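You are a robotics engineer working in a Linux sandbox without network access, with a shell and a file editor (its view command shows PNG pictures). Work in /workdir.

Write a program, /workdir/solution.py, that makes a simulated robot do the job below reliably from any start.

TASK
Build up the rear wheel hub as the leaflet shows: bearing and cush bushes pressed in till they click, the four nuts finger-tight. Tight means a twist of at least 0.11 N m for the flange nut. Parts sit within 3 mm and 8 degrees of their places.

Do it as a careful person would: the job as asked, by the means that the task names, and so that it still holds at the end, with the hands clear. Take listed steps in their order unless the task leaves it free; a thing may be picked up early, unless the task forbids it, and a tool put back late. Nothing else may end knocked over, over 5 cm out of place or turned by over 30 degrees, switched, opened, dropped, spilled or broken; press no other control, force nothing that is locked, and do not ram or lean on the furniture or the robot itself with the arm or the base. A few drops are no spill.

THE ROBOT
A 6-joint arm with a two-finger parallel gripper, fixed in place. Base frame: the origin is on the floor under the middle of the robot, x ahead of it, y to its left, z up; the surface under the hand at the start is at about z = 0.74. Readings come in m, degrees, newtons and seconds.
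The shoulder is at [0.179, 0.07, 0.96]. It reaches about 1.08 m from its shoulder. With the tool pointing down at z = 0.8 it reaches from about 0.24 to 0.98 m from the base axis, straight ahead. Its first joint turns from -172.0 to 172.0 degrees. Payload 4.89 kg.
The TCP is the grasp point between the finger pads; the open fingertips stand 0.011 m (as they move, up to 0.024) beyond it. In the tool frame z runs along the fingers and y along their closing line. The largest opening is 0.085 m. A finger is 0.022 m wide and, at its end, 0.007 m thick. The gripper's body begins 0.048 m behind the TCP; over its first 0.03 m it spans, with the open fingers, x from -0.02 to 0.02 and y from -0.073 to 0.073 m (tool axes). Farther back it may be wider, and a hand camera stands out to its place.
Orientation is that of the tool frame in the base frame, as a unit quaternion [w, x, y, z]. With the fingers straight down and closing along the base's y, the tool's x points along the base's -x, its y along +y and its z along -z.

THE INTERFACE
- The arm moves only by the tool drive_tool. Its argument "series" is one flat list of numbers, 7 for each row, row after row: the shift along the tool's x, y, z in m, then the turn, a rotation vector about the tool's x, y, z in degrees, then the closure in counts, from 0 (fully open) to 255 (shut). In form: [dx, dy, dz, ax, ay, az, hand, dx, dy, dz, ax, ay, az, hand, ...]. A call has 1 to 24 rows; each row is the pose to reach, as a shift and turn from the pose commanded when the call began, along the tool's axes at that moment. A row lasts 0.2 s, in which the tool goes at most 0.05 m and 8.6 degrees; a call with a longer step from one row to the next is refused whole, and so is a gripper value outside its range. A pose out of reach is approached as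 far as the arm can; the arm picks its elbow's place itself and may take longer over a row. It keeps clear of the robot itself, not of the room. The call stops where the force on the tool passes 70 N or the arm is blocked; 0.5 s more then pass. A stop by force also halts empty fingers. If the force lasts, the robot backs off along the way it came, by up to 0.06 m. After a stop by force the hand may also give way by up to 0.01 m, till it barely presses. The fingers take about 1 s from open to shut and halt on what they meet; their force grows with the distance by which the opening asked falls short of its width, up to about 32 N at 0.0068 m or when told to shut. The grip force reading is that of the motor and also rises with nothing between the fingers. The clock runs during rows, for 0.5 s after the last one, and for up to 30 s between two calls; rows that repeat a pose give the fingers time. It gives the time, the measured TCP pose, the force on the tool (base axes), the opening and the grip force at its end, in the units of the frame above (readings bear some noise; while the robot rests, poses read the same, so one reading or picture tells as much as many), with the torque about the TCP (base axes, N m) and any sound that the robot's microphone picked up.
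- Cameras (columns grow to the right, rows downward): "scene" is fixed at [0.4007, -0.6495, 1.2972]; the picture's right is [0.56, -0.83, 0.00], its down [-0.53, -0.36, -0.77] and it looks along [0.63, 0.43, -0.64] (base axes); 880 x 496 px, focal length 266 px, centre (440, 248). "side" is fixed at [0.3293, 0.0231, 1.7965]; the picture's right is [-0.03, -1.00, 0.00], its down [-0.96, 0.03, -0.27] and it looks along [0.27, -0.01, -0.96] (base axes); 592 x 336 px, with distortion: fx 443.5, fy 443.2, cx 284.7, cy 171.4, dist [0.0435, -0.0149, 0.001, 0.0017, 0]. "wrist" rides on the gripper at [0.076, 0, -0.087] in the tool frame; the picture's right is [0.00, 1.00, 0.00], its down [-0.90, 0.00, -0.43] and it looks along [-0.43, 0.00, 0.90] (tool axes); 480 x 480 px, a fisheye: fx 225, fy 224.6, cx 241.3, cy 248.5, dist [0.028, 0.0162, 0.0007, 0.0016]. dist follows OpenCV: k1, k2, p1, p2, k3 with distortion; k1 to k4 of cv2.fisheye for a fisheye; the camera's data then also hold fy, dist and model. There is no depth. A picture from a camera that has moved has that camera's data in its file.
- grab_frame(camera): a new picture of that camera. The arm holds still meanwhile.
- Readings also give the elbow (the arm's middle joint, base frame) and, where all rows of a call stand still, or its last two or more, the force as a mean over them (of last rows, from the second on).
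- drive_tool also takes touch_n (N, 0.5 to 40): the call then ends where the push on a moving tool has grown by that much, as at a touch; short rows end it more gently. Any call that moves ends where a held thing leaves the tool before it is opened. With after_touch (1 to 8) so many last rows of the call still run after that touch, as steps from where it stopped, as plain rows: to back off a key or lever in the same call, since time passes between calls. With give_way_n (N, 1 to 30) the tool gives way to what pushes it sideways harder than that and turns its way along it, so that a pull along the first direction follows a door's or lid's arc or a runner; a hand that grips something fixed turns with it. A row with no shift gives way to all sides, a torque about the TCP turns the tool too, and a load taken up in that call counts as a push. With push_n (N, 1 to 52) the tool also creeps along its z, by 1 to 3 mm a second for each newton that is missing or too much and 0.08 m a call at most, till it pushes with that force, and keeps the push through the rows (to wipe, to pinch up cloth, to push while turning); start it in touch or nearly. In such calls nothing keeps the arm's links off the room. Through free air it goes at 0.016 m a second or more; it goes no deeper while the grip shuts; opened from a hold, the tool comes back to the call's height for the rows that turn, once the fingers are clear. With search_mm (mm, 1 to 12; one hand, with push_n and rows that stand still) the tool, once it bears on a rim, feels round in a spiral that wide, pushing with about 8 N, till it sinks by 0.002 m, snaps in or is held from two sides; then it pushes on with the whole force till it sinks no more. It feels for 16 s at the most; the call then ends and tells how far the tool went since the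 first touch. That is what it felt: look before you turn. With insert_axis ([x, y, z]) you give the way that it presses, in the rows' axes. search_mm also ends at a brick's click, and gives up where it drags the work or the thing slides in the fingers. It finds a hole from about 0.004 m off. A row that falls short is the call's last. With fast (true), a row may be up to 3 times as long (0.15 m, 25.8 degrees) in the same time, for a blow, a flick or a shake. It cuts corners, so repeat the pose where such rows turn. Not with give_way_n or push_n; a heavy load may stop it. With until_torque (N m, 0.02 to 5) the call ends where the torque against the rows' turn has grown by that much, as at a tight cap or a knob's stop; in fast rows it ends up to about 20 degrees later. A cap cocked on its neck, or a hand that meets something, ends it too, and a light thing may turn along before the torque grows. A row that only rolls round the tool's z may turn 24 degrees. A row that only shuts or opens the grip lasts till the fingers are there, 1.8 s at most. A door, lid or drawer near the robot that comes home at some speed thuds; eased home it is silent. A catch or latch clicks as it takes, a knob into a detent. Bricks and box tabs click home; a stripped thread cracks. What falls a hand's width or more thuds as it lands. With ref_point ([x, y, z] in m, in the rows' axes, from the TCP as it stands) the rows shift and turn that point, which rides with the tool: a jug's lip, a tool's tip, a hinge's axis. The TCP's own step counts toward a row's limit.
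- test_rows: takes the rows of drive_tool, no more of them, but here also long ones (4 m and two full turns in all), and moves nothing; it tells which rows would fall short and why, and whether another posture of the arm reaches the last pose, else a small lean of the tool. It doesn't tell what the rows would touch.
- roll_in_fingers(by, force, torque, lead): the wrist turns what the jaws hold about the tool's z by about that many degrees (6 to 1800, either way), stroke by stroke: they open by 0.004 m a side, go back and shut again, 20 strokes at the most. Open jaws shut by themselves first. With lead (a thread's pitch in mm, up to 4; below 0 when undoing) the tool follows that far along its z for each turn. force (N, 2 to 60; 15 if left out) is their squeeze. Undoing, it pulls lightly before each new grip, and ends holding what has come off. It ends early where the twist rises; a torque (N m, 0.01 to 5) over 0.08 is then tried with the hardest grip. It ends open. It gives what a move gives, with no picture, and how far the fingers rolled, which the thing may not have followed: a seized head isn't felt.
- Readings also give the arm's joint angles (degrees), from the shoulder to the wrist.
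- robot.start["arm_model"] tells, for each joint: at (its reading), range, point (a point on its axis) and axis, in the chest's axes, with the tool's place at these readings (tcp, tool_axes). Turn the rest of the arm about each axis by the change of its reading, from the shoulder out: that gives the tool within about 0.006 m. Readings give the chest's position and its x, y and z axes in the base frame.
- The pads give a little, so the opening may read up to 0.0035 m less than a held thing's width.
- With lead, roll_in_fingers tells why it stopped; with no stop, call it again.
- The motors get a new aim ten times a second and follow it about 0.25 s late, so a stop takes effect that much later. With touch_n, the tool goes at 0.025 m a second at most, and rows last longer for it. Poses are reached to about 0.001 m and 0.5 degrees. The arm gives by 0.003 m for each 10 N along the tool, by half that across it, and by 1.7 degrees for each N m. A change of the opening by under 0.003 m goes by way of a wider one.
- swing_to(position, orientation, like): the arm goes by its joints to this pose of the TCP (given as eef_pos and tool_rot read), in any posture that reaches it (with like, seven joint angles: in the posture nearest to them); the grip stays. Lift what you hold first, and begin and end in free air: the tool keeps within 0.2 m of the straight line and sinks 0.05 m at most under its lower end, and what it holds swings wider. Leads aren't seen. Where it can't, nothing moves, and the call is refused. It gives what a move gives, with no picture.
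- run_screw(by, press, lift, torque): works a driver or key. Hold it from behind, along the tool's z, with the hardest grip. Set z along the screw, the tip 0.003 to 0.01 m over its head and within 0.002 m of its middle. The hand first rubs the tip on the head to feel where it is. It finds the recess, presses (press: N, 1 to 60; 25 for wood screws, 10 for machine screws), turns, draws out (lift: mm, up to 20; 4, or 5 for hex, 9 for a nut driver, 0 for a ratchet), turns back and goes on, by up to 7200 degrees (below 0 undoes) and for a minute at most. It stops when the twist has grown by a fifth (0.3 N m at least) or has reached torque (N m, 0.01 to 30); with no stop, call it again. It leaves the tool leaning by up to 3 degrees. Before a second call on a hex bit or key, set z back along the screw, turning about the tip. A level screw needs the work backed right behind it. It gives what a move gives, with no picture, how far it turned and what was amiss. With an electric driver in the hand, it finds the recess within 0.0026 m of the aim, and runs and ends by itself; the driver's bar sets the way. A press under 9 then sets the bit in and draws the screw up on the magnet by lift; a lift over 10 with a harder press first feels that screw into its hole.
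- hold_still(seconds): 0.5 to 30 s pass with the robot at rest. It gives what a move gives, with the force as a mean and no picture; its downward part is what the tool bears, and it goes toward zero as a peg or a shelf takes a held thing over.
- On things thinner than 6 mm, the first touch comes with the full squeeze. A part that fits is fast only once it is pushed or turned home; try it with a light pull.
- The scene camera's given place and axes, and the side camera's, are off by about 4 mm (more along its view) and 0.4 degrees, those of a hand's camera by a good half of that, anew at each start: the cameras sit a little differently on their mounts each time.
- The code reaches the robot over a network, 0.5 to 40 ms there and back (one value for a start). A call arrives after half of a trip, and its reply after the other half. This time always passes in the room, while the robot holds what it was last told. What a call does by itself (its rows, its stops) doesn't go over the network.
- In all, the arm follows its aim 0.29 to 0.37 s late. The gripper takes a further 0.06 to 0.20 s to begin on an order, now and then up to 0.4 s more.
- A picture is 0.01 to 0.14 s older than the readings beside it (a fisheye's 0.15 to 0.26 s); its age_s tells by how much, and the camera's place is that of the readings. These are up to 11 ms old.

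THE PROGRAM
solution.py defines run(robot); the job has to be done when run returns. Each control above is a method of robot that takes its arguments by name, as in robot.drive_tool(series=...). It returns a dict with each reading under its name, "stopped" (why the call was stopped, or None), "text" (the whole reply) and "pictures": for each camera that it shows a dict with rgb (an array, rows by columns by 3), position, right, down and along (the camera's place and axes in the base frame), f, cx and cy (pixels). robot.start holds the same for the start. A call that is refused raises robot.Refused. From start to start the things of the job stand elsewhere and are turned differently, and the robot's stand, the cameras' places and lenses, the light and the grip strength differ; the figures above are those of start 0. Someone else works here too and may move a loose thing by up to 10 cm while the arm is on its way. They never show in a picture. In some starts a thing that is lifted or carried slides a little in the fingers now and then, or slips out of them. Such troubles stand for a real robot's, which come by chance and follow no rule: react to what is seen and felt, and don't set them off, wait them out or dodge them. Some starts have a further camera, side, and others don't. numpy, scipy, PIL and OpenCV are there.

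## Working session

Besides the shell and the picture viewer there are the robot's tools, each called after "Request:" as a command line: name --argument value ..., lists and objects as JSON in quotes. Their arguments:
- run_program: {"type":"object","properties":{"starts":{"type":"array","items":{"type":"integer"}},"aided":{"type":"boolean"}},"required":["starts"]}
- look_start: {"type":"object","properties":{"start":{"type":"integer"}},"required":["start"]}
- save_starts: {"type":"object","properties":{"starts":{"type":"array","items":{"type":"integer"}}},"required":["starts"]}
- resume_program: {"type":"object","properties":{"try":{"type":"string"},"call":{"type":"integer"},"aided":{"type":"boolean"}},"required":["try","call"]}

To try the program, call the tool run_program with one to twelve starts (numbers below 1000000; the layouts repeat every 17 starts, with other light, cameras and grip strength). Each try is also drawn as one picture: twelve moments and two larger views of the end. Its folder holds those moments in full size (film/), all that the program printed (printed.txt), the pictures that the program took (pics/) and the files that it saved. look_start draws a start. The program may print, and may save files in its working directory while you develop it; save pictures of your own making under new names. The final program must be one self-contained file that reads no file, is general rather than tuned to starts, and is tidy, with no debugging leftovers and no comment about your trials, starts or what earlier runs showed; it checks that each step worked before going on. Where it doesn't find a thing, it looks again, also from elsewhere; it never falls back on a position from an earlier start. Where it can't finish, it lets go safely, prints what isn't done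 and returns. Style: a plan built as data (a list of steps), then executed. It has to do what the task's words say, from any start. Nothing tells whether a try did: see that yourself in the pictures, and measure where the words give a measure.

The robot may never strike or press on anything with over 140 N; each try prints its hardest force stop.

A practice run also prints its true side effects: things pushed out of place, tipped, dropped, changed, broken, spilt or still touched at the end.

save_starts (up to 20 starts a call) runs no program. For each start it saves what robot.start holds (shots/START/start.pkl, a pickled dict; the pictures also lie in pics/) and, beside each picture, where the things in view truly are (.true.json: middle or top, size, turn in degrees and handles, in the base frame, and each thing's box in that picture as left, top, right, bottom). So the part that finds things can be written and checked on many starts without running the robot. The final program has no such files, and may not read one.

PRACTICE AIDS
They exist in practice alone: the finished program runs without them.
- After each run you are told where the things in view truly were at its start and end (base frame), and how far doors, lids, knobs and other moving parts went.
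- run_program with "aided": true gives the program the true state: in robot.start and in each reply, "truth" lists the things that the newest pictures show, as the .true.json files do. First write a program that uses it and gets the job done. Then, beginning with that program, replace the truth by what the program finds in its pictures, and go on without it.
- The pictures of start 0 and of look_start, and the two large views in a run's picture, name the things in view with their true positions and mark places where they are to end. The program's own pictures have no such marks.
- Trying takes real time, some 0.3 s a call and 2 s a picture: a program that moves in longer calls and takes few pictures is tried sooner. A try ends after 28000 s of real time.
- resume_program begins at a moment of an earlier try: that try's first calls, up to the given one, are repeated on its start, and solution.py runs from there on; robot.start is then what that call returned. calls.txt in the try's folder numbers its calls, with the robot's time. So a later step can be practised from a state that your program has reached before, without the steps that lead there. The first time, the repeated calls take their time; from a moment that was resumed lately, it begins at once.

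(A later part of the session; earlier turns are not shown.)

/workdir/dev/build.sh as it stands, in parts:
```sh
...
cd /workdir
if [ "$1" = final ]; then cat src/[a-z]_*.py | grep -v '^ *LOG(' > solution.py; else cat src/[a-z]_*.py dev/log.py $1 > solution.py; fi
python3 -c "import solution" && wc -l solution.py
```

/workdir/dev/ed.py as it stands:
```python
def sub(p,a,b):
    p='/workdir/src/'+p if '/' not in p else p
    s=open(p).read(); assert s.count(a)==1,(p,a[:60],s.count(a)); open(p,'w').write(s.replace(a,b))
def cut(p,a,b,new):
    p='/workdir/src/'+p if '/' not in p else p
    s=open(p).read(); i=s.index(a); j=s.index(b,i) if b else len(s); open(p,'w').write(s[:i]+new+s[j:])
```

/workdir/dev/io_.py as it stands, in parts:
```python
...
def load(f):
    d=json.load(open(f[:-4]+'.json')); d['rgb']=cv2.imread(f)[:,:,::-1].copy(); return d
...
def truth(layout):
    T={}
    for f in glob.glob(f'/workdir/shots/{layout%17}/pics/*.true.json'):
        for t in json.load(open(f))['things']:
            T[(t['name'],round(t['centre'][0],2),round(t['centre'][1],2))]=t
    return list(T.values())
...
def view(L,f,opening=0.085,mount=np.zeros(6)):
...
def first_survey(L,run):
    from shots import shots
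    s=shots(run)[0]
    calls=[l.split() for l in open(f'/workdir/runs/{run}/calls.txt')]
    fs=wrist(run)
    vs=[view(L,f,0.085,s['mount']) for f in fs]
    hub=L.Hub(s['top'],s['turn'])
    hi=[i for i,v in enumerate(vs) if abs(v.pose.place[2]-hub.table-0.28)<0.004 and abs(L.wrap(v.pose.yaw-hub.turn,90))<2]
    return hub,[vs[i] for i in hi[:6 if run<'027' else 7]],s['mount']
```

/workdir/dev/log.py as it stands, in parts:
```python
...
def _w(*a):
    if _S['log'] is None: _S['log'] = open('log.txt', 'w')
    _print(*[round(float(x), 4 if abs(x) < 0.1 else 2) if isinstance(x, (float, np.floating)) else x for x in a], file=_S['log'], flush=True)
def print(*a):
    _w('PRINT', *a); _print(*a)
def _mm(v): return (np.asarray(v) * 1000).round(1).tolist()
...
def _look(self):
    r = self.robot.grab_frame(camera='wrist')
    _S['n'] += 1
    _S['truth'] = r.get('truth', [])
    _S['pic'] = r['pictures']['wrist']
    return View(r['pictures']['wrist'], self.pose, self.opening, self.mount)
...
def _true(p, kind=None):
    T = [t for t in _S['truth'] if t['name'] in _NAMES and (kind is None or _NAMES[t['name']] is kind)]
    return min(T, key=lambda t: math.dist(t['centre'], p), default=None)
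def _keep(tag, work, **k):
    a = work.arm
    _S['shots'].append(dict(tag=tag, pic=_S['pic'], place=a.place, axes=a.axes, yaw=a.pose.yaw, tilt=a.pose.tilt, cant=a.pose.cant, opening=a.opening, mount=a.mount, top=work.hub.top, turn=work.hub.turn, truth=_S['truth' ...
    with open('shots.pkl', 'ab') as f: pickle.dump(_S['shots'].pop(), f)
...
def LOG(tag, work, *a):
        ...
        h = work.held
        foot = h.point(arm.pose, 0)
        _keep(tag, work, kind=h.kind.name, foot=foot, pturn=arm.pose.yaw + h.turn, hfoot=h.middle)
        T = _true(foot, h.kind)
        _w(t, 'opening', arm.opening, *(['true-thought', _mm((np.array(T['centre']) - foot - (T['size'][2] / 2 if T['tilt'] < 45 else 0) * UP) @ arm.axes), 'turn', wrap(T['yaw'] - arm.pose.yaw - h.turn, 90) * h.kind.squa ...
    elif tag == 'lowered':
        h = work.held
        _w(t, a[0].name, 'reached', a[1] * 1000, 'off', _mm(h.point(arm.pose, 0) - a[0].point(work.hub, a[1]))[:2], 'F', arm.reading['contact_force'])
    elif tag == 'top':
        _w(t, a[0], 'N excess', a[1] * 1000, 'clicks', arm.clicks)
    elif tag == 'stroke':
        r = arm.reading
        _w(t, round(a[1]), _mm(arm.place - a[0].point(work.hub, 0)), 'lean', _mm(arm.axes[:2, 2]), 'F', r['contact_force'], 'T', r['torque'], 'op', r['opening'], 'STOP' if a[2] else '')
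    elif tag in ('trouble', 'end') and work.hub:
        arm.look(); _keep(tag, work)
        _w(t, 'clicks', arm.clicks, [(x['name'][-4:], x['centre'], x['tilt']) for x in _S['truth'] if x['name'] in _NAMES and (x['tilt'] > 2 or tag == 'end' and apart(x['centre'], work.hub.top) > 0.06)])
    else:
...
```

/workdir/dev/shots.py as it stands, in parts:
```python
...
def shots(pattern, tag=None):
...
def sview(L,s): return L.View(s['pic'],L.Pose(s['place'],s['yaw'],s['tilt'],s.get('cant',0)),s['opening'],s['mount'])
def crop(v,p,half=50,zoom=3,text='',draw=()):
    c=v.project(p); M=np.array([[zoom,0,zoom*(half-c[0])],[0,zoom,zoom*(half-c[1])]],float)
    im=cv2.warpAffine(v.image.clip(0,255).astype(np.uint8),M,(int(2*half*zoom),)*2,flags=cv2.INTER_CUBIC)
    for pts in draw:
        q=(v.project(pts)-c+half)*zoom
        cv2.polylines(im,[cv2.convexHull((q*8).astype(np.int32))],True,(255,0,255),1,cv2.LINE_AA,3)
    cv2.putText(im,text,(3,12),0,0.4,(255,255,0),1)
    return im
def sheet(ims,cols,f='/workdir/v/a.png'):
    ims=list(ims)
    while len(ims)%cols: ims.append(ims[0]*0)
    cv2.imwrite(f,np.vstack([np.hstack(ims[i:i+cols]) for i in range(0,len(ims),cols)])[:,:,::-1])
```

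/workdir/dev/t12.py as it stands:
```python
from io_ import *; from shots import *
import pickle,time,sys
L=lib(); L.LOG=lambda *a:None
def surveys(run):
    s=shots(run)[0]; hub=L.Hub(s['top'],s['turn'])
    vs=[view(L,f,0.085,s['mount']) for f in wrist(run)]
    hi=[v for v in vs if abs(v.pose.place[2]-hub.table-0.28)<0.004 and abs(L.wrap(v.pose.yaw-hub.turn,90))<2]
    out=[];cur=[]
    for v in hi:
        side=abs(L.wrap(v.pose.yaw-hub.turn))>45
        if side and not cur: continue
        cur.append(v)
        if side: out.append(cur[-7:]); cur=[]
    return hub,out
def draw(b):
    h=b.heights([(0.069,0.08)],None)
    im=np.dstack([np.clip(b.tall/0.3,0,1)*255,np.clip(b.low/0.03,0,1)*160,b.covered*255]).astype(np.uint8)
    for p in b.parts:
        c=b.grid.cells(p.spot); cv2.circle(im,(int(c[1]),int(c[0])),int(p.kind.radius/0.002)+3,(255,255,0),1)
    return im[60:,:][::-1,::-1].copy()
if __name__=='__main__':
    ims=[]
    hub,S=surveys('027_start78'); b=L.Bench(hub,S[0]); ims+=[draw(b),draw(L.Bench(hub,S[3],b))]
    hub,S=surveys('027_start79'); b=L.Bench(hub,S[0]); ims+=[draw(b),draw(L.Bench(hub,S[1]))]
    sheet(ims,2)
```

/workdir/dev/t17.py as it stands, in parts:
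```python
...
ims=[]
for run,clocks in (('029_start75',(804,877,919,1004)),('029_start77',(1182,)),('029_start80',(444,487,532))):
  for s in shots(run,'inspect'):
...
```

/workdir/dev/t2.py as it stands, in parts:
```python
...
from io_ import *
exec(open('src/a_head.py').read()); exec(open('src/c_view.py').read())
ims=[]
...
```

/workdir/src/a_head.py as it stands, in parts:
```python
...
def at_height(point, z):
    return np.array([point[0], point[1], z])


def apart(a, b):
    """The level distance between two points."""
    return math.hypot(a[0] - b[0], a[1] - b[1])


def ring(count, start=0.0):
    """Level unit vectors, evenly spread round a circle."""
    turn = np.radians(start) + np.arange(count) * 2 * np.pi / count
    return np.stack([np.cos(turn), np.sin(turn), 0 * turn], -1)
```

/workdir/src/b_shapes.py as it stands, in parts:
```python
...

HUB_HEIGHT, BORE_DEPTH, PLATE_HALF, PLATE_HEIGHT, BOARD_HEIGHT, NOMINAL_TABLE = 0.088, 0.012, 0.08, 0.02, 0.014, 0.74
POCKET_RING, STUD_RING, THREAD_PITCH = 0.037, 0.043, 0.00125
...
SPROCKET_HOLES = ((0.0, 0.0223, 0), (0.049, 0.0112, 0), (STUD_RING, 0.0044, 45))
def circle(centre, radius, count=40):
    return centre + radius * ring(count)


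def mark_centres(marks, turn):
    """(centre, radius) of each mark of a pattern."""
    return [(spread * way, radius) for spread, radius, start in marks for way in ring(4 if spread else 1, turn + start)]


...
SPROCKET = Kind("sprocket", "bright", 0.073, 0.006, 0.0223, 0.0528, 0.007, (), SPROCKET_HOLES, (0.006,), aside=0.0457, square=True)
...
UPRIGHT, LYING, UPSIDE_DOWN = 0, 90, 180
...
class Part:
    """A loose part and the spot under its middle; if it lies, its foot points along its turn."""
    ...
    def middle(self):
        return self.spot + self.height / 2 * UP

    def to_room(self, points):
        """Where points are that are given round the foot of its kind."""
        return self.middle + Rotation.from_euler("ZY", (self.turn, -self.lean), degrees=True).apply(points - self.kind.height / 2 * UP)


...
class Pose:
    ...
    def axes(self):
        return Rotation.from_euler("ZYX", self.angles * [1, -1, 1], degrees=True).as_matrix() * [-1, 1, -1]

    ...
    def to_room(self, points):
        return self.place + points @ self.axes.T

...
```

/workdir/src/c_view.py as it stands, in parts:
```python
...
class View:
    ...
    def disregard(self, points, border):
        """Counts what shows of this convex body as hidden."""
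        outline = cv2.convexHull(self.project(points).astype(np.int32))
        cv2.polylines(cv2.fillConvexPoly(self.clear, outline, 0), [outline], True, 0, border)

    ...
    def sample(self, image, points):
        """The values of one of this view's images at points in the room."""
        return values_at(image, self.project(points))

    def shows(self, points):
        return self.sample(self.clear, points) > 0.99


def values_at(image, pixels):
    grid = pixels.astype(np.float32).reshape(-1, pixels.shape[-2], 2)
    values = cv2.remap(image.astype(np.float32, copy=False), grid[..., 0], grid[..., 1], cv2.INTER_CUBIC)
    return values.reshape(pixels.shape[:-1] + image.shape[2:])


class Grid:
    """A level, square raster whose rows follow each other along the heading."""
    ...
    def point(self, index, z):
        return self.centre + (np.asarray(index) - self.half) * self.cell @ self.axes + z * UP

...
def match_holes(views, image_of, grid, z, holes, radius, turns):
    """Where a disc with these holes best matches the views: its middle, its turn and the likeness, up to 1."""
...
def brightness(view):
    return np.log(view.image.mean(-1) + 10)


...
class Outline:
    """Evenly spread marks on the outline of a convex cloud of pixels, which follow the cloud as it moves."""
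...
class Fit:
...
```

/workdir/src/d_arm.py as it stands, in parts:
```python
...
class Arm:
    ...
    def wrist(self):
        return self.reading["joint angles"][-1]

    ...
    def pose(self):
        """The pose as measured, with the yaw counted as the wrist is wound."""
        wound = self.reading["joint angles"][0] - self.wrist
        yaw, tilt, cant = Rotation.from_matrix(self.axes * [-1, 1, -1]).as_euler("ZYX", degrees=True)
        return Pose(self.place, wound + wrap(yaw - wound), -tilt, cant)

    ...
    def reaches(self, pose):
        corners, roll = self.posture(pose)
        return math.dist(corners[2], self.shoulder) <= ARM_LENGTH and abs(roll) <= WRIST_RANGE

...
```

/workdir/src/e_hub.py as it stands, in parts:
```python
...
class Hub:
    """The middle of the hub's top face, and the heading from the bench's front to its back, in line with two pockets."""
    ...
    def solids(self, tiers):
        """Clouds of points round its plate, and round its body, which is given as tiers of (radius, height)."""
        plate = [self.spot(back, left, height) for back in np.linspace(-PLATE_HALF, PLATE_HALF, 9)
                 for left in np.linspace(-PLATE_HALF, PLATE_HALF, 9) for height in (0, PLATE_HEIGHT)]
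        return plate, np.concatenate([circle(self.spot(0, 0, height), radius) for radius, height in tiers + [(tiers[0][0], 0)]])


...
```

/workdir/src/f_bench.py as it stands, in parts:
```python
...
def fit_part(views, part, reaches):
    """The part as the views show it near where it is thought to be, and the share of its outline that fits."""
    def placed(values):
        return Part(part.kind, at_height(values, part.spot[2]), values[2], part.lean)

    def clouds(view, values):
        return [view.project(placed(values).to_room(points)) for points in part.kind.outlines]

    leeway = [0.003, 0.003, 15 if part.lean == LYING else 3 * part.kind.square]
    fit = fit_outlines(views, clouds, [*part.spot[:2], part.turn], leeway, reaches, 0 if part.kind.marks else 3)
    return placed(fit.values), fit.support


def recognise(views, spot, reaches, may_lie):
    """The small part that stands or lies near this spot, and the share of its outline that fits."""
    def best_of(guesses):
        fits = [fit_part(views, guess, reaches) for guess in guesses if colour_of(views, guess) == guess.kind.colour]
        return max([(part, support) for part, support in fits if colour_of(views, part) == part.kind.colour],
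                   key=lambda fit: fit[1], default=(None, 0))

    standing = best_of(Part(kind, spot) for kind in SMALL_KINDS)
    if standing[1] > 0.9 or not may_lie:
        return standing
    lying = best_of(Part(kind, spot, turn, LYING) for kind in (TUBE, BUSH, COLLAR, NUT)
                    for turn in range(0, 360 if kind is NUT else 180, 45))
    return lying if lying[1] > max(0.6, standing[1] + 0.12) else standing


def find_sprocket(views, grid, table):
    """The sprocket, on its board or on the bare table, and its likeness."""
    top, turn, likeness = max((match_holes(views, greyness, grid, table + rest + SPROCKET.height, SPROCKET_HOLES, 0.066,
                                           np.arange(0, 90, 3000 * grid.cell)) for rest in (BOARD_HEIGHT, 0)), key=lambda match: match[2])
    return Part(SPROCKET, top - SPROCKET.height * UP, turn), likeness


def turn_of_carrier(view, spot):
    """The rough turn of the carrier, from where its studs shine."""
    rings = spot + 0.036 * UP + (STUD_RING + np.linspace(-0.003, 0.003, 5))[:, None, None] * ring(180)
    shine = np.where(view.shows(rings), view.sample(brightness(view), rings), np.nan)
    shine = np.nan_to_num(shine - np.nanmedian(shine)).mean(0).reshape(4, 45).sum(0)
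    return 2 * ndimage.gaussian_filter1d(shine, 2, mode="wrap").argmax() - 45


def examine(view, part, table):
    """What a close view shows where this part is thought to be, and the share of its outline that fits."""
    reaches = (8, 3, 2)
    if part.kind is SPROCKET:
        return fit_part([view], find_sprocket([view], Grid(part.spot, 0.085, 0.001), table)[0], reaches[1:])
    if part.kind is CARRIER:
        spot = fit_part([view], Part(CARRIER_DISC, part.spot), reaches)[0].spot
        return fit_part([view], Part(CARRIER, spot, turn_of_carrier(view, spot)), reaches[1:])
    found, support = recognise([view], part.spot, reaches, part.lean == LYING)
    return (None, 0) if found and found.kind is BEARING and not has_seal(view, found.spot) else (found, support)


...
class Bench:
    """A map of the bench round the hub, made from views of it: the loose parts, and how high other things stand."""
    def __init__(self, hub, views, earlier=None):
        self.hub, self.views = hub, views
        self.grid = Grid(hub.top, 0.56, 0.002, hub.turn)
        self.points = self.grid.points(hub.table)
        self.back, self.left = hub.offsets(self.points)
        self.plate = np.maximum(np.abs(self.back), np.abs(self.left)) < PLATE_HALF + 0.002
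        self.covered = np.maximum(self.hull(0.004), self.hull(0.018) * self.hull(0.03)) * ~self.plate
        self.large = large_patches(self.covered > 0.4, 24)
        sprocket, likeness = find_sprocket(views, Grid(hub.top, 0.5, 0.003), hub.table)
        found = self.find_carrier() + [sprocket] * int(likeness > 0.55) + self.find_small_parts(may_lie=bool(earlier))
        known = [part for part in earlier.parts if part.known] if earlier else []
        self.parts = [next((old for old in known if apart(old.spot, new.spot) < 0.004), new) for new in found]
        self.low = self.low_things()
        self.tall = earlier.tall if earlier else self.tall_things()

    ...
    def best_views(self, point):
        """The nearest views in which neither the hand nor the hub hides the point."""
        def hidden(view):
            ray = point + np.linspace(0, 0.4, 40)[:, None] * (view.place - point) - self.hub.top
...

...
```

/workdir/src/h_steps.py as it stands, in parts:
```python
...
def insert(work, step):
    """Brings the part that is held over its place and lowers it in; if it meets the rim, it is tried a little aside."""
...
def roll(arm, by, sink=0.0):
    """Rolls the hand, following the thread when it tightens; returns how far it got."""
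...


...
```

View /workdir/v/a.png

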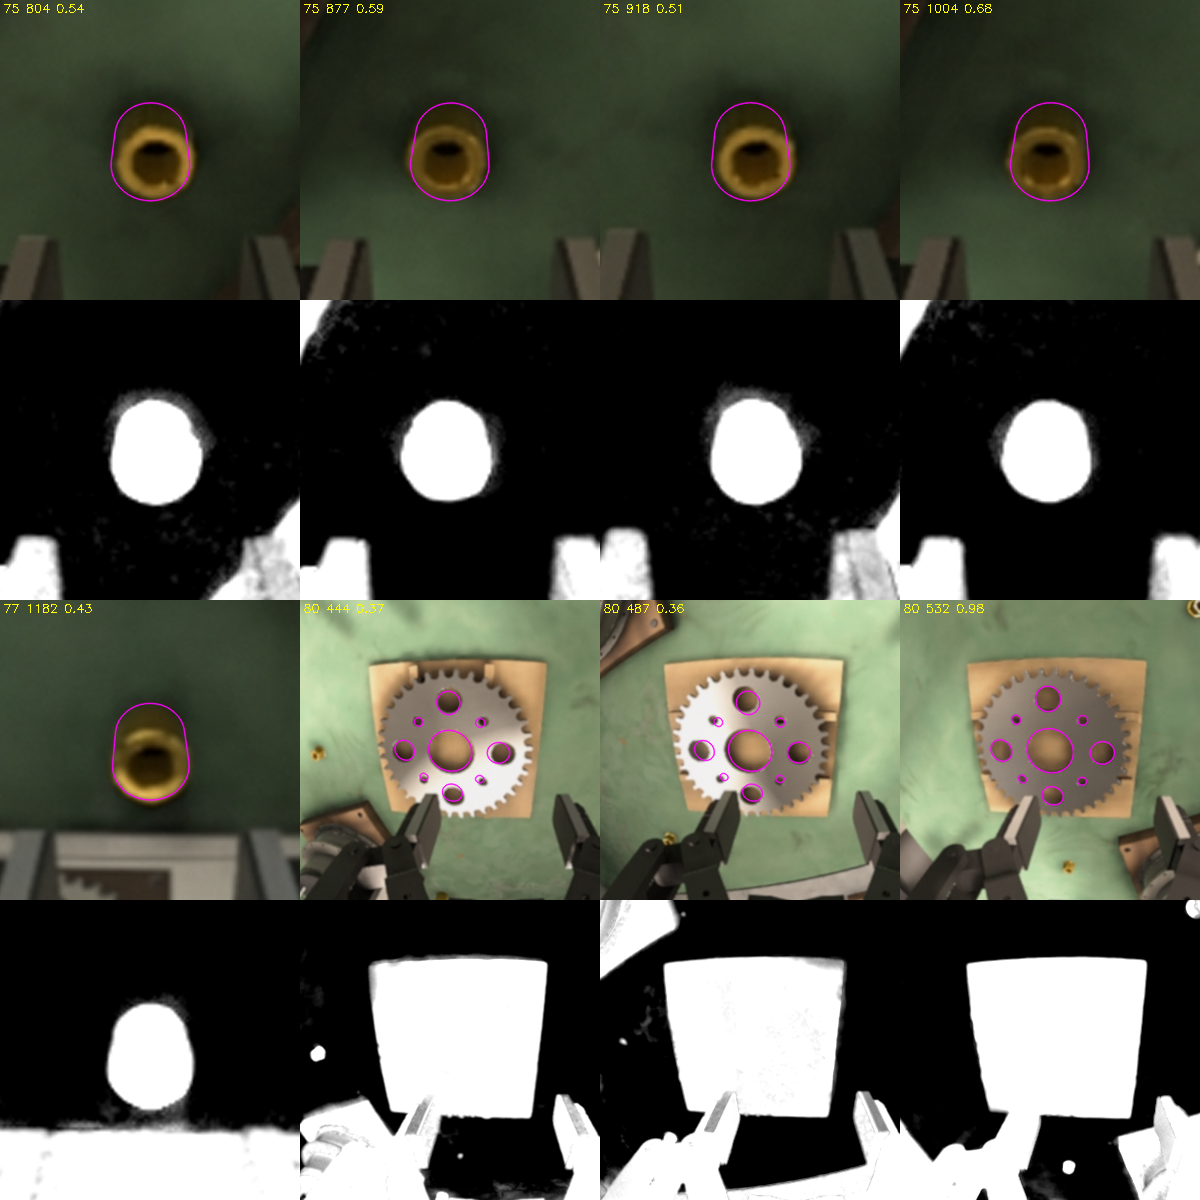

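```bash
cd /workdir/dev && cat > ds.py <<'E'
from t12 import *
import types
K={k.name:k for k in (*L.SMALL_KINDS,L.CARRIER,L.SPROCKET)}
N={'distance tube':L.TUBE,'wheel bearing':L.BEARING,'cush bush':L.BUSH,'flange nut':L.NUT,'axle collar':L.COLLAR}
def close_set(pats):
    out=[]
    for pat in pats:
        for s in shots(pat,'inspect'):
            T=min(s['truth'],key=lambda t:L.apart(t['centre'],s['foot']),default=None)
            if not T or T['name'] not in N or L.apart(T['centre'],s['foot'])>0.008 or T['tilt']>5: continue
            hub=L.Hub(s['top'],s['turn']); v=sview(L,s)
            for solid in hub.solids([(0.069, 0.08), (0.056, 0.09)]): v.disregard(solid,3)
            out.append(('%s@%d'%(s['run'],s['clock']),[v],N[T['name']],L.at_height(T['centre'],hub.table),s['foot']))
    return out
def far_set(runs):
    out=[]; rng=np.random.default_rng(0)
    for run in runs:
        hub,vs,m=first_survey(L,run); b=types.SimpleNamespace(hub=hub,views=vs)
        for T in truth(int(run.split('start')[1])):
            if T['name'] not in N: continue
            p=L.at_height(T['centre'],hub.table)
            out.append((run,L.Bench.best_views(b,p),N[T['name']],p,p+rng.normal(0,0.0015,3)*[1,1,0]))
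    return out
def score(items,reaches,show=0):
    R=[]
    for name,vs,k,p,guess in items:
        fits={q:L.fit_part(vs,L.Part(q,guess),reaches) for q in L.SMALL_KINDS if q.colour==k.colour}
        f,s=fits.pop(k); w=max([x[1] for x in fits.values()],default=0)
        R.append((s,s-w,L.apart(f.spot,p)*1000))
        if show and (s<show or s<=w): print('   ',name,k.name,round(s,2),round(w,2),round(R[-1][2],1))
    R=np.array(R)
    print('n',len(R),'support min/5/50',np.percentile(R[:,0],(0,5,50)).round(2),'margin',np.percentile(R[:,1],(0,5,50)).round(2),'wrong',(R[:,1]<=0).sum(),'err 50/95/max',np.percentile(R[:,2],(50,95,100)).round(1),flush=True)
E
cat > t18.py <<'E'
from ds import *
from scipy import ndimage
import os
C=close_set(['029*','027*']); C=[c for i,c in enumerate(C) if c[2].colour=='brass' or i%2]
F=far_set([os.path.basename(d) for d in sorted(glob.glob('/workdir/runs/029*'))]); F=[c for i,c in enumerate(F) if c[2].colour=='brass' and i%3!=1 or i%3==0]
orig=L.Outline.edges
def make(mode):
    def edges(self, view, pixels, reach, against_table):
        offsets = np.arange(-reach - 1.5, reach + 1.6, 0.25)
        marks = self.marks(pixels)
        lines = marks[:, None] + offsets[:, None] * self.normals[:, None]
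        colours = np.sqrt(L.values_at(view.image, lines).clip(0)) / 4
        sl = np.linalg.norm(ndimage.gaussian_filter1d(colours, 2.5, axis=1, order=1), axis=2) * 4
        least=0.06
        if mode=='product':
            wide=L.values_at(view.cover, lines+1.0*self.normals[:,None])
            sc=(-ndimage.gaussian_filter1d(wide, 4, axis=1, order=1) * 4).clip(0)
            slope=np.sqrt(sc*sl); least=0.04
        elif mode=='shift':
            slope=-ndimage.gaussian_filter1d(L.values_at(view.cover, lines+0.8*self.normals[:,None]), 3, axis=1, order=1) * 4
        elif mode=='soft':
            if not hasattr(view,'soft'): view.soft=np.clip(np.maximum(np.linalg.norm(view.tint, axis=-1)/0.6,(0.9-view.shade)/0.7),0,1).astype(np.float32)
            slope=-ndimage.gaussian_filter1d(L.values_at(view.soft, lines), 3, axis=1, order=1) * 4; least=0.04
        elif mode=='gate':
            outside=1-L.values_at(view.cover, lines+3*self.normals[:,None]).clip(0,1)
            inside=L.values_at(view.cover, lines-1*self.normals[:,None]).clip(0,1)
            slope=sl*outside*inside; least=0.015
        each, best = np.arange(len(marks)), slope[:, 6:-6].argmax(1) + 6
        before, peak, after = (slope[each, best + shift] for shift in (-1, 0, 1))
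        offset = offsets[best] + 0.125 * (before - after) / np.minimum(before - 2 * peak + after, -1e-9)
        seen = L.values_at(view.clear, marks) > 0.99
        return marks + offset[:, None] * self.normals, seen & (peak >= np.maximum(before, after)) & (peak > least), seen
    return edges
for mode in sys.argv[1:]:
    L.Outline.edges=orig if mode=='orig' else make(mode)
    print(mode); score(C,(8,3,2)); score(F,(4,2,1.3))
E
(OMP_NUM_THREADS=1 python3 t18.py orig product shift > /tmp/a.txt 2>&1 & OMP_NUM_THREADS=1 python3 t18.py soft gate > /tmp/b.txt 2>&1; wait); cat /tmp/a.txt /tmp/b.txt
```

```text
orig
n 150 support min/5/50 [0.43 0.57 0.96] margin [-0.09  0.07  0.55] wrong 3 err 50/95/max [0.6 1.3 2.1]
n 59 support min/5/50 [0.33 0.44 0.76] margin [-0.39 -0.22  0.28] wrong 8 err 50/95/max [0.8 2.4 3.2]
product
n 150 support min/5/50 [0.36 0.53 0.93] margin [-0.23  0.18  0.51] wrong 4 err 50/95/max [0.6 2.2 3.9]
n 59 support min/5/50 [0.3  0.41 0.65] margin [-0.13 -0.06  0.31] wrong 5 err 50/95/max [0.8 2.4 3.6]
shift
n 150 support min/5/50 [0.25 0.49 0.95] margin [-0.07 -0.01  0.51] wrong 11 err 50/95/max [0.7 1.9 3. ]
n 59 support min/5/50 [0.28 0.34 0.76] margin [-0.21 -0.19  0.42] wrong 16 err 50/95/max [1.  3.1 4.1]
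soft
n 150 support min/5/50 [0.29 0.49 0.93] margin [-0.35  0.07  0.53] wrong 7 err 50/95/max [0.7 3.9 7.8]
n 59 support min/5/50 [0.36 0.47 0.64] margin [-0.15  0.03  0.26] wrong 3 err 50/95/max [0.9 2.7 3.1]
gate
n 150 support min/5/50 [0.4  0.53 0.83] margin [-0.12  0.22  0.43] wrong 3 err 50/95/max [0.6 2.5 3.9]
n 59 support min/5/50 [0.31 0.37 0.62] margin [-0.1  -0.03  0.27] wrong 6 err 50/95/max [1.  3.7 5.4]
```

```bash
cd /workdir/dev && cat > t19.py <<'E'
exec(open('t18.py').read().split('for mode in sys.argv')[0])
from scipy.optimize import least_squares
def maker(lo,hi,tol,pen):
  def fit_outlines(views, clouds, guess, scale, reaches, against_table=0):
    guess, scale = np.array(guess, float), np.array(scale, float)
    steps = np.zeros(len(guess)); bloat=max(lo,0)
    for count, reach in enumerate(reaches):
        found = []
        for view in views:
            outlines = [(L.Outline(pixels), pixels) for pixels in clouds(view, guess + steps * scale)]
            found.append([(outline, *outline.edges(view, pixels, reach+bloat*0.5, count < against_table)) for outline, pixels in outlines])
        def raw(trial):
            return np.concatenate([np.sum((outline.marks(pixels) - edges) * outline.normals, 1)[good]
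                                   for view, sets in zip(views, found)
                                   for pixels, (outline, edges, good, _) in zip(clouds(view, guess + trial * scale), sets)])
        def misfit(trial):
            r=raw(trial)
            return np.concatenate([r+(np.clip(-r.mean(),lo,hi) if len(r) else 0),0.05*trial])
        solved = least_squares(misfit, steps, loss="soft_l1", f_scale=0.25, max_nfev=8)
        steps = solved.x; r=raw(steps); bloat=np.clip(-np.median(r),lo,hi) if len(r) else 0
    in_view = np.concatenate([seen for sets in found for *_, seen in sets])
    return L.Fit(guess + steps * scale, np.sum(np.abs(r+bloat) < tol*reaches[-1]) / max(in_view.sum(), in_view.size / 2)-pen*abs(bloat-0.5))
  return fit_outlines
for a in sys.argv[1:]:
    a=eval(a); L.fit_outlines=maker(*a); print(a); score(C,(8,3,2),0.6); score(F,(4,2,1.3))
E
(OMP_NUM_THREADS=1 python3 t19.py "0,1.6,0.65,0" "0.5,0.5,0.65,0" > /tmp/a.txt 2>&1 & OMP_NUM_THREADS=1 python3 t19.py "0,1.6,0.5,0.1" "0,1.0,0.65,0.05" > /tmp/b.txt 2>&1; wait); cat /tmp/a.txt /tmp/b.txt
```

```text
(0, 1.6, 0.65, 0)
    027_start79@193 distance tube 0.81 0.89 1.8
    027_start79@235 distance tube 0.48 0.54 1.6
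n 150 support min/5/50 [0.48 0.88 1.  ] margin [-0.09  0.32  0.51] wrong 2 err 50/95/max [0.6 1.4 2.4]
n 59 support min/5/50 [0.49 0.65 0.9 ] margin [-0.04  0.12  0.37] wrong 2 err 50/95/max [0.7 2.  2.2]
(0.5, 0.5, 0.65, 0)
    029_start72@236 cush bush 0.57 0.43 1.1
    029_start76@161 bearing 0.52 0 0.6
    029_start77@82 distance tube 0.33 0.32 1.3
    029_start82@171 cush bush 0.54 0.49 0.7
    029_start82@227 cush bush 0.56 0.46 0.5
    029_start84@112 distance tube 0.48 0.29 0.6
    029_start95@178 cush bush 0.59 0.43 1.1
    027_start79@235 distance tube 0.43 0.49 1.5
n 150 support min/5/50 [0.33 0.59 0.96] margin [-0.06  0.14  0.52] wrong 1 err 50/95/max [0.6 1.3 2.4]
n 59 support min/5/50 [0.1  0.15 0.76] margin [-0.46 -0.39  0.4 ] wrong 18 err 50/95/max [0.7 2.  2.6]
(0, 1.6, 0.5, 0.1)
    029_start77@82 distance tube 0.55 0.21 1.1
    029_start80@168 cush bush 0.56 0.37 0.6
    027_start79@235 distance tube 0.4 0.44 1.6
n 150 support min/5/50 [0.4  0.69 0.93] margin [-0.04  0.25  0.57] wrong 1 err 50/95/max [0.6 1.4 2.4]
n 59 support min/5/50 [0.29 0.41 0.76] margin [-0.23 -0.02  0.38] wrong 4 err 50/95/max [0.7 2.  2.2]
(0, 1.0, 0.65, 0.05)
    027_start79@193 distance tube 0.78 0.82 1.8
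    027_start79@235 distance tube 0.5 0.52 1.5
n 150 support min/5/50 [0.5  0.85 0.98] margin [-0.03  0.4   0.53] wrong 2 err 50/95/max [0.6 1.3 2.1]
n 59 support min/5/50 [0.47 0.63 0.88] margin [-0.07  0.12  0.38] wrong 2 err 50/95/max [0.7 2.  2.2]
```

```bash
cd /workdir && python3 - <<'E'
import sys; sys.path.insert(0,'dev')
from ed import *
cut('c_view.py','def fit_outlines',None,'''def fit_outlines(views, clouds, guess, scale, reaches, against_table=False):
    """Fits values, whose likely errors are scale, so that the outlines of clouds(view, values), in pixels, lie on edges.

    There is one round for each reach. Against the table, blur may swell the whole outline by a pixel or so.
    """
    guess, scale = np.array(guess, float), np.array(scale, float)
    steps, swell = np.zeros(len(guess)), 0.0
    for reach in reaches:
        found = []
        for view in views:
            outlines = [(Outline(pixels), pixels) for pixels in clouds(view, guess + steps * scale)]
            found.append([(outline, *outline.edges(view, pixels, reach + swell / 2, against_table)) for outline, pixels in outlines])

        def gaps(trial):
            return np.concatenate([np.sum((edges - outline.marks(pixels)) * outline.normals, 1)[good]
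                                   for view, sets in zip(views, found)
                                   for pixels, (outline, edges, good, _) in zip(clouds(view, guess + trial * scale), sets)])

        def swelling(gap):
            return np.clip(gap.mean(), 0, 1.4) if against_table and gap.size else 0.0

        def misfit(trial):
            gap = gaps(trial)
            return np.concatenate([gap - swelling(gap), 0.05 * trial])

        steps = least_squares(misfit, steps, loss="soft_l1", f_scale=0.25, max_nfev=8).x
        swell = swelling(gaps(steps))
    in_view = np.concatenate([seen for sets in found for *_, seen in sets])
    return Fit(guess + steps * scale, np.sum(np.abs(gaps(steps) - swell) < 0.65 * reaches[-1]) / max(in_view.sum(), in_view.size / 2))
''')
sub('f_bench.py','leeway, reaches, 0 if part.kind.marks else 3)','leeway, reaches, against_table=not part.kind.marks)')
sub('f_bench.py','def recognise(views, spot, reaches, may_lie):','def recognise(views, spot, reaches, may_lie, expected=None):')
sub('f_bench.py','key=lambda fit: fit[1], default=(None, 0))','key=lambda fit: fit[1] + 0.15 * (fit[0].kind is expected), default=(None, 0))')
sub('f_bench.py','part.lean == LYING)\n    return (None','part.lean == LYING, part.kind)\n    return (None')
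cut('f_bench.py','def find_sprocket','def turn_of_carrier','''def find_sprocket(views, grid, level):
    """The sprocket as it would lie on something this high, and its likeness."""
    turns = np.arange(0, 90, 3000 * grid.cell)
    top, turn, likeness = match_holes(views, greyness, grid, level + SPROCKET.height, SPROCKET_HOLES, 0.066, turns)
    return Part(SPROCKET, at_height(top, level), turn), likeness


''')
sub('f_bench.py','''        return fit_part([view], find_sprocket([view], Grid(part.spot, 0.085, 0.001), table)[0], reaches[1:])''','''        guesses = [find_sprocket([view], Grid(part.spot, 0.085, 0.001), table + rest)[0] for rest in SPROCKET_RESTS]
        return max((fit_part([view], guess, reaches[1:]) for guess in guesses), key=lambda fit: fit[1])''')
sub('f_bench.py','''        sprocket, likeness = find_sprocket(views, Grid(hub.top, 0.5, 0.003), hub.table)''','''        sprocket, likeness = max((find_sprocket(views, Grid(hub.top, 0.5, 0.003), hub.table + rest) for rest in SPROCKET_RESTS),
                                 key=lambda match: match[1])''')
sub('b_shapes.py','PLATE_HALF, PLATE_HEIGHT, BOARD_HEIGHT, NOMINAL_TABLE = 0.088, 0.012, 0.08, 0.02, 0.014, 0.74','PLATE_HALF, PLATE_HEIGHT, NOMINAL_TABLE = 0.088, 0.08, 0.02, 0.74\nSPROCKET_RESTS = (0.014, 0.0)  # on its board, or on the bare table')
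sub('b_shapes.py','HUB_HEIGHT, BORE_DEPTH, ','HUB_HEIGHT, ')
s=open('dev/log.py').read()
s=s.replace("    elif tag == 'top':","    elif tag in ('bore', 'slide'):\n        h = work.held; T = _true(h.point(arm.pose, 0.5), h.kind)\n        _keep(tag, work, kind=h.kind.name, middle=h.middle.copy(), value=a[0])\n        _w(t, a[0], *(['true', _mm((np.array(T['centre']) - h.point(arm.pose, 0.5)) @ arm.axes), 'tilt', T['tilt']] if T else []))\n    elif tag == 'top':")
open('dev/log.py','w').write(s)
E
grep -n "BORE_DEPTH\|BOARD_HEIGHT" src/*; cd dev; cat > t20.py <<'E'
from ds import *
import re
# every picture taken with a part in the fingers
def held_set(run):
    s0=shots(run)[0]; out=[]
    calls=[l.split() for l in open(f'/workdir/runs/{run}/calls.txt') if l[0].isdigit()]
    grabs=[int(c[0]) for c in calls if c[3]=='grab_frame']
    fs=[f for f in wrist(run)][-len(grabs):]
    lines=open(f'/workdir/runs/{run}/log.txt').read().splitlines()
    for i,l in enumerate(lines):
        m=re.match(r' *(\d+) #(\d+) (bore|slide) (\S+)',l)
        if not m: continue
        if m[3]=='bore':
            t=re.search(r'took (.*) opening (\S+) foot \[(.*?)\]',lines[i+1]); kind=K[t[1]]; op=float(t[2]); mid=np.array(eval(t[3]))/1000
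            base=mid-[0 if kind.square else float(m[4]),0,0]
        out.append(dict(run=run,tag=m[3],clock=int(m[1]),value=float(m[4]),kind=kind,op=op,mid=base if m[3]=='bore' else mid,f=fs[grabs.index(int(m[2]))],mount=s0['mount']))
    return out
if __name__=='__main__':
    print(len(wrist('029_start75')),sum('grab' in l for l in open('/workdir/runs/029_start75/calls.txt')))
    ims=[]
    for run,c in (('029_start74',96),('029_start75',654),('029_start76',689),('029_start80',728),('029_start84',97),('029_start96',712),('029_start96',399),('029_start77',362)):
        H=held_set(run); i=[h['clock'] for h in H].index(c)
        for h in H[i:i+2]:
            v=view(L,h['f'],h['op'],h['mount']); top=v.pose.to_room(h['mid'])+h['kind'].height/2*L.UP
            half,z=(75,2) if h['kind'].square else (37.5,4)
            ims.append(crop(v,top,half,z,'%s %s %.1f'%(run[-2:],h['tag'],h['value']*1000),[L.circle(top+h['value']*v.pose.axes[:,0],h['kind'].bore)]))
    sheet(ims,4)
E
python3 t20.py
```

```text
122 121
```

View /workdir/v/a.png

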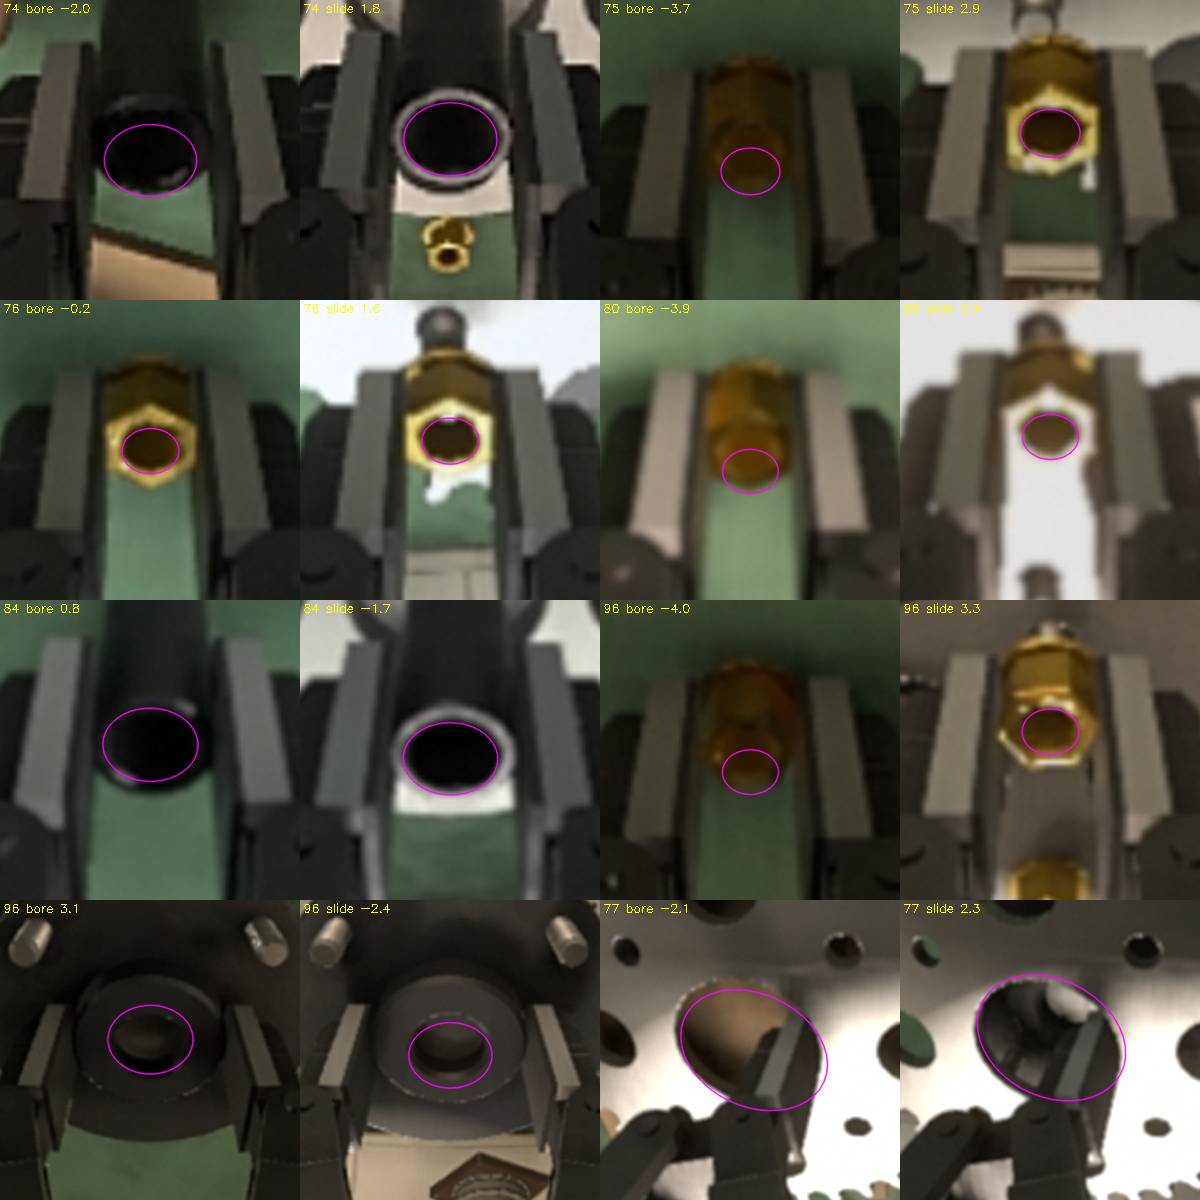

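```bash
cd /workdir/dev; cat > t21.py <<'E'
from t20 import *
import os
import matplotlib; matplotlib.use('Agg')
import matplotlib.pyplot as plt
D=[]
for d in sorted(glob.glob('/workdir/runs/029*')):
    H=held_set(os.path.basename(d)); base=None
    for h in H:
        if h['tag']=='bore': base=h['mid']
        v=view(L,h['f'],h['op'],h['mount']); k=h['kind']; top=v.pose.to_room(base)+k.height/2*L.UP
        offsets=np.arange(-0.007,0.007,0.0001); centres=(top+offsets[:,None]*v.pose.axes[:,0])[:,None]
        B=L.brightness(v)
        o,i=(v.sample(B,centres+(k.bore+m)*L.ring(40,v.pose.yaw)) for m in (0.0007,-0.0007))
        D.append((h['run'],h['clock'],h['tag'],k.name,o-i))
pickle.dump(D,open('/tmp/D.pkl','wb'))
E
python3 t21.py; cat > t22.py <<'E'
import pickle,numpy as np
D=pickle.load(open('/tmp/D.pkl','rb')); offsets=np.arange(-0.007,0.007,0.0001)*1000
for name in sorted({d[3] for d in D}):
    print(name)
    for how in ('mean','both'):
        out=[]
        for run,c,tag,k,x in D:
            if k!=name: continue
            if 'sprocket' in k: x=np.abs(x)
            s=x.mean(1) if how=='mean' else np.minimum(np.roll(x,7,1)[:,:15].mean(1),x[:,13:28].mean(1))
            out.append((s.max(),offsets[s.argmax()]))
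        out=np.array(sorted(out)); print('  ',how,len(out),'lowest',' '.join('%.2f:%.1f'%tuple(o) for o in out[:9]),'| far',' '.join('%.2f:%.1f'%tuple(o) for o in out[9:] if abs(o[1])>1.4))
E
python3 t22.py
```

```text
Traceback (most recent call last):
  File "/workdir/dev/t21.py", line 3, in <module>
    import matplotlib; matplotlib.use('Agg')
    ^^^^^^^^^^^^^^^^^
ModuleNotFoundError: No module named 'matplotlib'
Traceback (most recent call last):
  File "/workdir/dev/t22.py", line 2, in <module>
    D=pickle.load(open('/tmp/D.pkl','rb')); offsets=np.arange(-0.007,0.007,0.0001)*1000
                  ~~~~^^^^^^^^^^^^^^^^^^^
FileNotFoundError: [Errno 2] No such file or directory: '/tmp/D.pkl'
```

```bash
cd /workdir/dev; sed -i '/matplotlib/d' t21.py; python3 t21.py; python3 t22.py
```

```text
axle collar
   mean 21 lowest 0.14:0.5 0.22:1.5 0.32:0.1 0.34:0.6 0.47:0.2 0.49:0.7 0.52:0.2 0.59:-0.8 0.72:0.4 | far 
   both 21 lowest 0.17:0.3 0.24:1.6 0.26:1.3 0.29:0.8 0.35:0.3 0.49:0.4 0.53:0.4 0.58:-0.6 0.65:0.9 | far 
bearing
   mean 26 lowest 0.36:0.0 0.55:1.4 0.66:0.0 0.67:1.0 0.67:0.9 0.77:0.0 0.84:0.1 0.92:0.5 0.92:1.8 | far 
   both 26 lowest 0.39:0.3 0.53:1.1 0.60:0.0 0.65:1.7 0.66:0.7 0.72:0.8 0.76:0.4 0.82:0.9 0.88:1.8 | far 0.99:1.5 1.03:1.4 1.04:1.9
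cush bush
   mean 90 lowest 0.62:-0.3 0.63:0.8 0.64:0.4 0.64:0.9 0.73:0.3 0.73:1.8 0.75:0.3 0.76:0.8 0.76:0.9 | far 0.78:1.4 1.40:1.8
   both 90 lowest 0.42:1.3 0.51:1.0 0.55:1.8 0.55:-0.2 0.57:0.5 0.58:1.1 0.64:0.6 0.73:0.6 0.74:-0.1 | far 1.24:1.8 1.43:1.4
distance tube
   mean 26 lowest 0.39:1.2 0.39:-0.9 0.39:-0.3 0.41:-1.0 0.45:-1.4 0.46:-0.3 0.46:-1.7 0.55:-1.3 0.57:-2.0 | far 
   both 26 lowest 0.40:-1.6 0.44:-0.6 0.46:1.0 0.46:-0.5 0.47:-0.9 0.47:-0.5 0.47:1.3 0.54:-0.2 0.55:-0.8 | far 
flange nut
   mean 99 lowest 0.08:-3.7 0.09:-4.2 0.11:-3.9 0.17:-3.1 0.19:0.6 0.22:0.0 0.28:-0.1 0.30:0.0 0.30:-0.1 | far 1.26:1.8
   both 99 lowest 0.08:-3.8 0.08:-3.7 0.09:-2.9 0.10:-3.1 0.11:-4.7 0.15:0.8 0.20:-0.1 0.21:-0.2 0.23:0.1 | far 1.20:1.7
sprocket
   mean 24 lowest 0.14:-0.4 0.21:1.3 0.30:1.0 0.30:1.7 0.30:1.0 0.31:0.8 0.33:1.7 0.38:0.6 0.38:0.6 | far 0.42:1.7
   both 24 lowest 0.13:1.0 0.13:0.6 0.21:2.2 0.22:0.1 0.22:0.3 0.23:-0.2 0.23:0.2 0.24:-0.8 0.28:0.1 | far 0.45:1.5
sprocket carrier
   mean 27 lowest 0.15:-1.4 0.15:0.1 0.20:3.6 0.21:0.3 0.21:0.0 0.23:3.9 0.24:3.1 0.41:0.0 0.41:0.2 | far 0.59:-1.5
   both 27 lowest 0.06:0.6 0.11:0.6 0.16:-1.1 0.17:-1.4 0.19:0.4 0.22:0.1 0.22:0.2 0.27:-1.8 0.28:-1.6 | far 
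```

```bash
cd /workdir/dev; cat > t21.py <<'E'
from t20 import *
import os
for d in sorted(glob.glob('/workdir/runs/029*')):
    H=held_set(os.path.basename(d)); base=None; out=[]
    for h in H:
        if h['tag']=='bore': base=h['mid']
        k=h['kind']
        if not k.square: continue
        v=view(L,h['f'],h['op'],h['mount']); part=L.Part(k,v.pose.to_room(base)-k.height/2*L.UP,v.pose.yaw)
        offsets=np.arange(-0.007,0.007,0.0001); B=L.brightness(v)
        o,i=(v.sample(B,offsets[:,None,None]*v.pose.axes[:,0]+part.to_room(np.concatenate([L.circle(c+k.mark_heights[-1]*L.UP,r+m) for c,r in L.mark_centres(k.marks,0)]))) for m in (0.0007,-0.0007))
        seen=v.shows(part.to_room(np.concatenate([L.circle(c+k.mark_heights[-1]*L.UP,r) for c,r in L.mark_centres(k.marks,0)])))
        s=np.abs(o-i)[:,seen].mean(1)
        f,sup=L.fit_part([v],part,(5,2))
        e=(f.spot-part.spot)@v.pose.axes*1000
        out.append('%s %s %.2f:%.1f fit %.2f %.1f %.1f %.1f'%(k.name[-4:],h['tag'][0],s.max(),offsets[s.argmax()]*1000,sup,e[0],e[1],f.turn-part.turn))
    print(d[-2:],' | '.join(out))
E
python3 t21.py; grep -h "inhand" /workdir/runs/029*/log.txt | grep -E "opening 0.0(4[34]|52)" | cut -c1-110
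```

```text
72 rier b 0.39:1.4 fit 0.78 -0.2 0.9 1.2 | rier s 0.28:-0.5 fit 0.66 -0.1 -0.0 -0.5 | cket b 0.75:0.2 fit 1.00 0.2 -0.9 -0.2 | cket s 0.50:0.1 fit 0.99 0.1 -1.0 -0.2
73 rier b 0.16:-1.4 fit 0.60 -0.7 0.2 0.6 | rier s 0.21:0.3 fit 0.69 -0.5 -0.1 0.2 | cket b 0.62:0.9 fit 1.00 0.8 -1.1 -0.1 | cket s 0.38:0.7 fit 0.99 0.7 -1.3 0.1
74 rier b 0.37:0.6 fit 0.58 -0.7 0.2 -0.8 | rier s 0.34:-0.9 fit 0.75 -0.4 0.4 -0.7 | cket b 1.00:-0.1 fit 1.00 -0.1 -0.7 0.1 | cket s 0.73:-0.1 fit 1.00 -0.2 -0.8 0.2
75 rier b 0.56:0.1 fit 0.89 -0.4 0.2 -0.0 | rier s 0.52:0.1 fit 0.96 -0.4 0.3 -0.0 | cket b 0.67:0.2 fit 1.00 0.2 -0.7 0.4 | cket s 0.43:1.9 fit 0.43 1.6 0.1 0.5
76 rier b 0.33:1.2 fit 0.59 -0.6 -0.3 -0.6 | rier s 0.28:1.3 fit 0.62 -0.1 -0.1 0.1 | cket b 0.65:0.7 fit 1.00 0.5 -1.1 0.1 | cket s 0.44:0.6 fit 0.98 0.5 -1.2 0.1
77 rier b 0.47:1.4 fit 0.82 1.1 -0.3 -0.2 | rier s 0.39:1.4 fit 0.82 0.9 -0.2 -0.3 | cket b 0.51:0.6 fit 0.98 0.7 -1.3 -0.3 | cket s 0.38:0.5 fit 0.96 0.5 -1.4 -0.0 | cket b 0.42:1.8 fit 0.94 1.8 -1.2 -0.1 | cket s 0.34:1.6 fit 0.92 1.5 -1.5 0.1
80 rier b 0.31:-0.6 fit 0.56 0.4 -0.1 0.2 | rier b 0.44:1.0 fit 0.88 0.8 0.2 0.3 | rier b 0.46:1.1 fit 0.81 0.8 -0.0 0.2 | rier s 0.27:-0.4 fit 0.64 -0.1 -0.3 -0.1 | cket b 0.23:0.8 fit 0.96 0.8 -1.1 0.3 | cket s 0.39:0.7 fit 0.99 0.5 -1.2 0.3
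82 rier b 0.28:0.3 fit 0.65 -0.6 -0.4 -1.0 | rier s 0.30:-1.3 fit 0.66 -1.0 -0.1 -0.2 | cket b 0.77:0.3 fit 0.98 0.2 -0.8 -0.1 | cket s 0.49:0.1 fit 0.98 0.1 -1.1 0.0
84 rier b 0.44:1.4 fit 0.71 0.1 1.0 1.0 | rier s 0.32:1.2 fit 0.71 0.4 0.3 -0.4 | cket b 0.33:1.4 fit 0.97 1.5 -0.5 -1.4 | cket s 0.47:0.7 fit 0.93 1.1 -0.6 -1.1
95 rier b 0.45:0.4 fit 0.81 0.3 0.2 -0.2 | rier s 0.44:0.5 fit 0.95 0.2 -0.0 -0.4 | rier s 0.44:0.4 fit 0.93 0.2 0.0 -0.3 | cket b 0.45:1.1 fit 0.95 1.1 -1.0 0.2 | cket s 0.35:0.9 fit 0.90 0.8 -1.2 0.3
96 rier b 0.58:2.0 fit 0.82 1.4 -0.3 0.4 | rier s 0.45:1.5 fit 0.84 1.2 -0.2 0.3 | rier b 0.49:0.8 fit 0.90 0.2 -0.3 -0.2 | rier s 0.52:0.7 fit 0.88 0.2 -0.3 -0.3 | cket b 0.52:0.8 fit 0.95 0.8 -1.3 -0.3 | cket s 0.43:0.9 fit 0.94 0.8 -1.3 -0.3
  278 #165 inhand opening 0.044 true-thought [0.2, -0.2, 0.1] turn -0.0627 tilt 1
  307 #183 inhand opening 0.0524 true-thought [-0.6, -1.4, -0.3] turn 0.33 tilt 0
  270 #164 inhand opening 0.044 true-thought [0.2, -0.0, 0.3] turn 0.18 tilt 0
  300 #182 inhand opening 0.0522 true-thought [0.3, -1.2, 0.4] turn 0.0277 tilt 0
  353 #206 inhand opening 0.0438 true-thought [0.6, -0.3, 0.3] turn -0.56 tilt 0
  383 #224 inhand opening 0.0524 true-thought [0.1, -1.4, 0.2] turn -0.038 tilt 0
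  261 #167 inhand opening 0.0438 true-thought [-0.5, -0.0, 0.2] turn -0.082 tilt 0
  289 #185 inhand opening 0.0524 true-thought [-0.2, -0.8, 4.4] turn 1.06 tilt 2
  330 #199 inhand opening 0.0439 true-thought [-0.1, -0.2, 0.7] turn -0.16 tilt 0
  358 #217 inhand opening 0.0527 true-thought [0.3, -0.7, 0.6] turn -0.23 tilt 1
  337 #199 inhand opening 0.0442 true-thought [0.1, 0.4, -0.0] turn -0.84 tilt 0
  391 #233 inhand opening 0.0523 true-thought [1.0, -0.8, 0.0] turn -0.29 tilt 0
  427 #236 inhand opening 0.0439 true-thought [0.5, 0.3, 0.3] turn -0.19 tilt 0
  545 #289 inhand opening 0.0528 true-thought [-0.3, -1.4, 0.1] turn 0.23 tilt 0
  270 #164 inhand opening 0.0442 true-thought [-0.4, 0.0, 0.4] turn -0.21 tilt 0
  301 #183 inhand opening 0.0524 true-thought [-1.0, -1.1, 0.7] turn 0.19 tilt 1
  310 #199 inhand opening 0.044 true-thought [0.3, 0.0, -0.4] turn 0.0906 tilt 0
  382 #233 inhand opening 0.0525 true-thought [1.1, -1.1, -0.2] turn -1.68 tilt 1
  278 #166 inhand opening 0.0439 true-thought [0.3, -0.1, 0.4] turn 0.16 tilt 0
  286 #172 inhand opening 0.0439 true-thought [0.1, -0.1, -0.2] turn 0.16 tilt 0
  319 #192 inhand opening 0.0525 true-thought [1.1, -0.8, 0.5] turn 0.11 tilt 0
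  427 #235 inhand opening 0.044 true-thought [0.4, -0.1, -0.2] turn 0.27 tilt 0
  456 #253 inhand opening 0.0522 true-thought [0.1, -1.3, 0.5] turn 0.2 tilt 0
```

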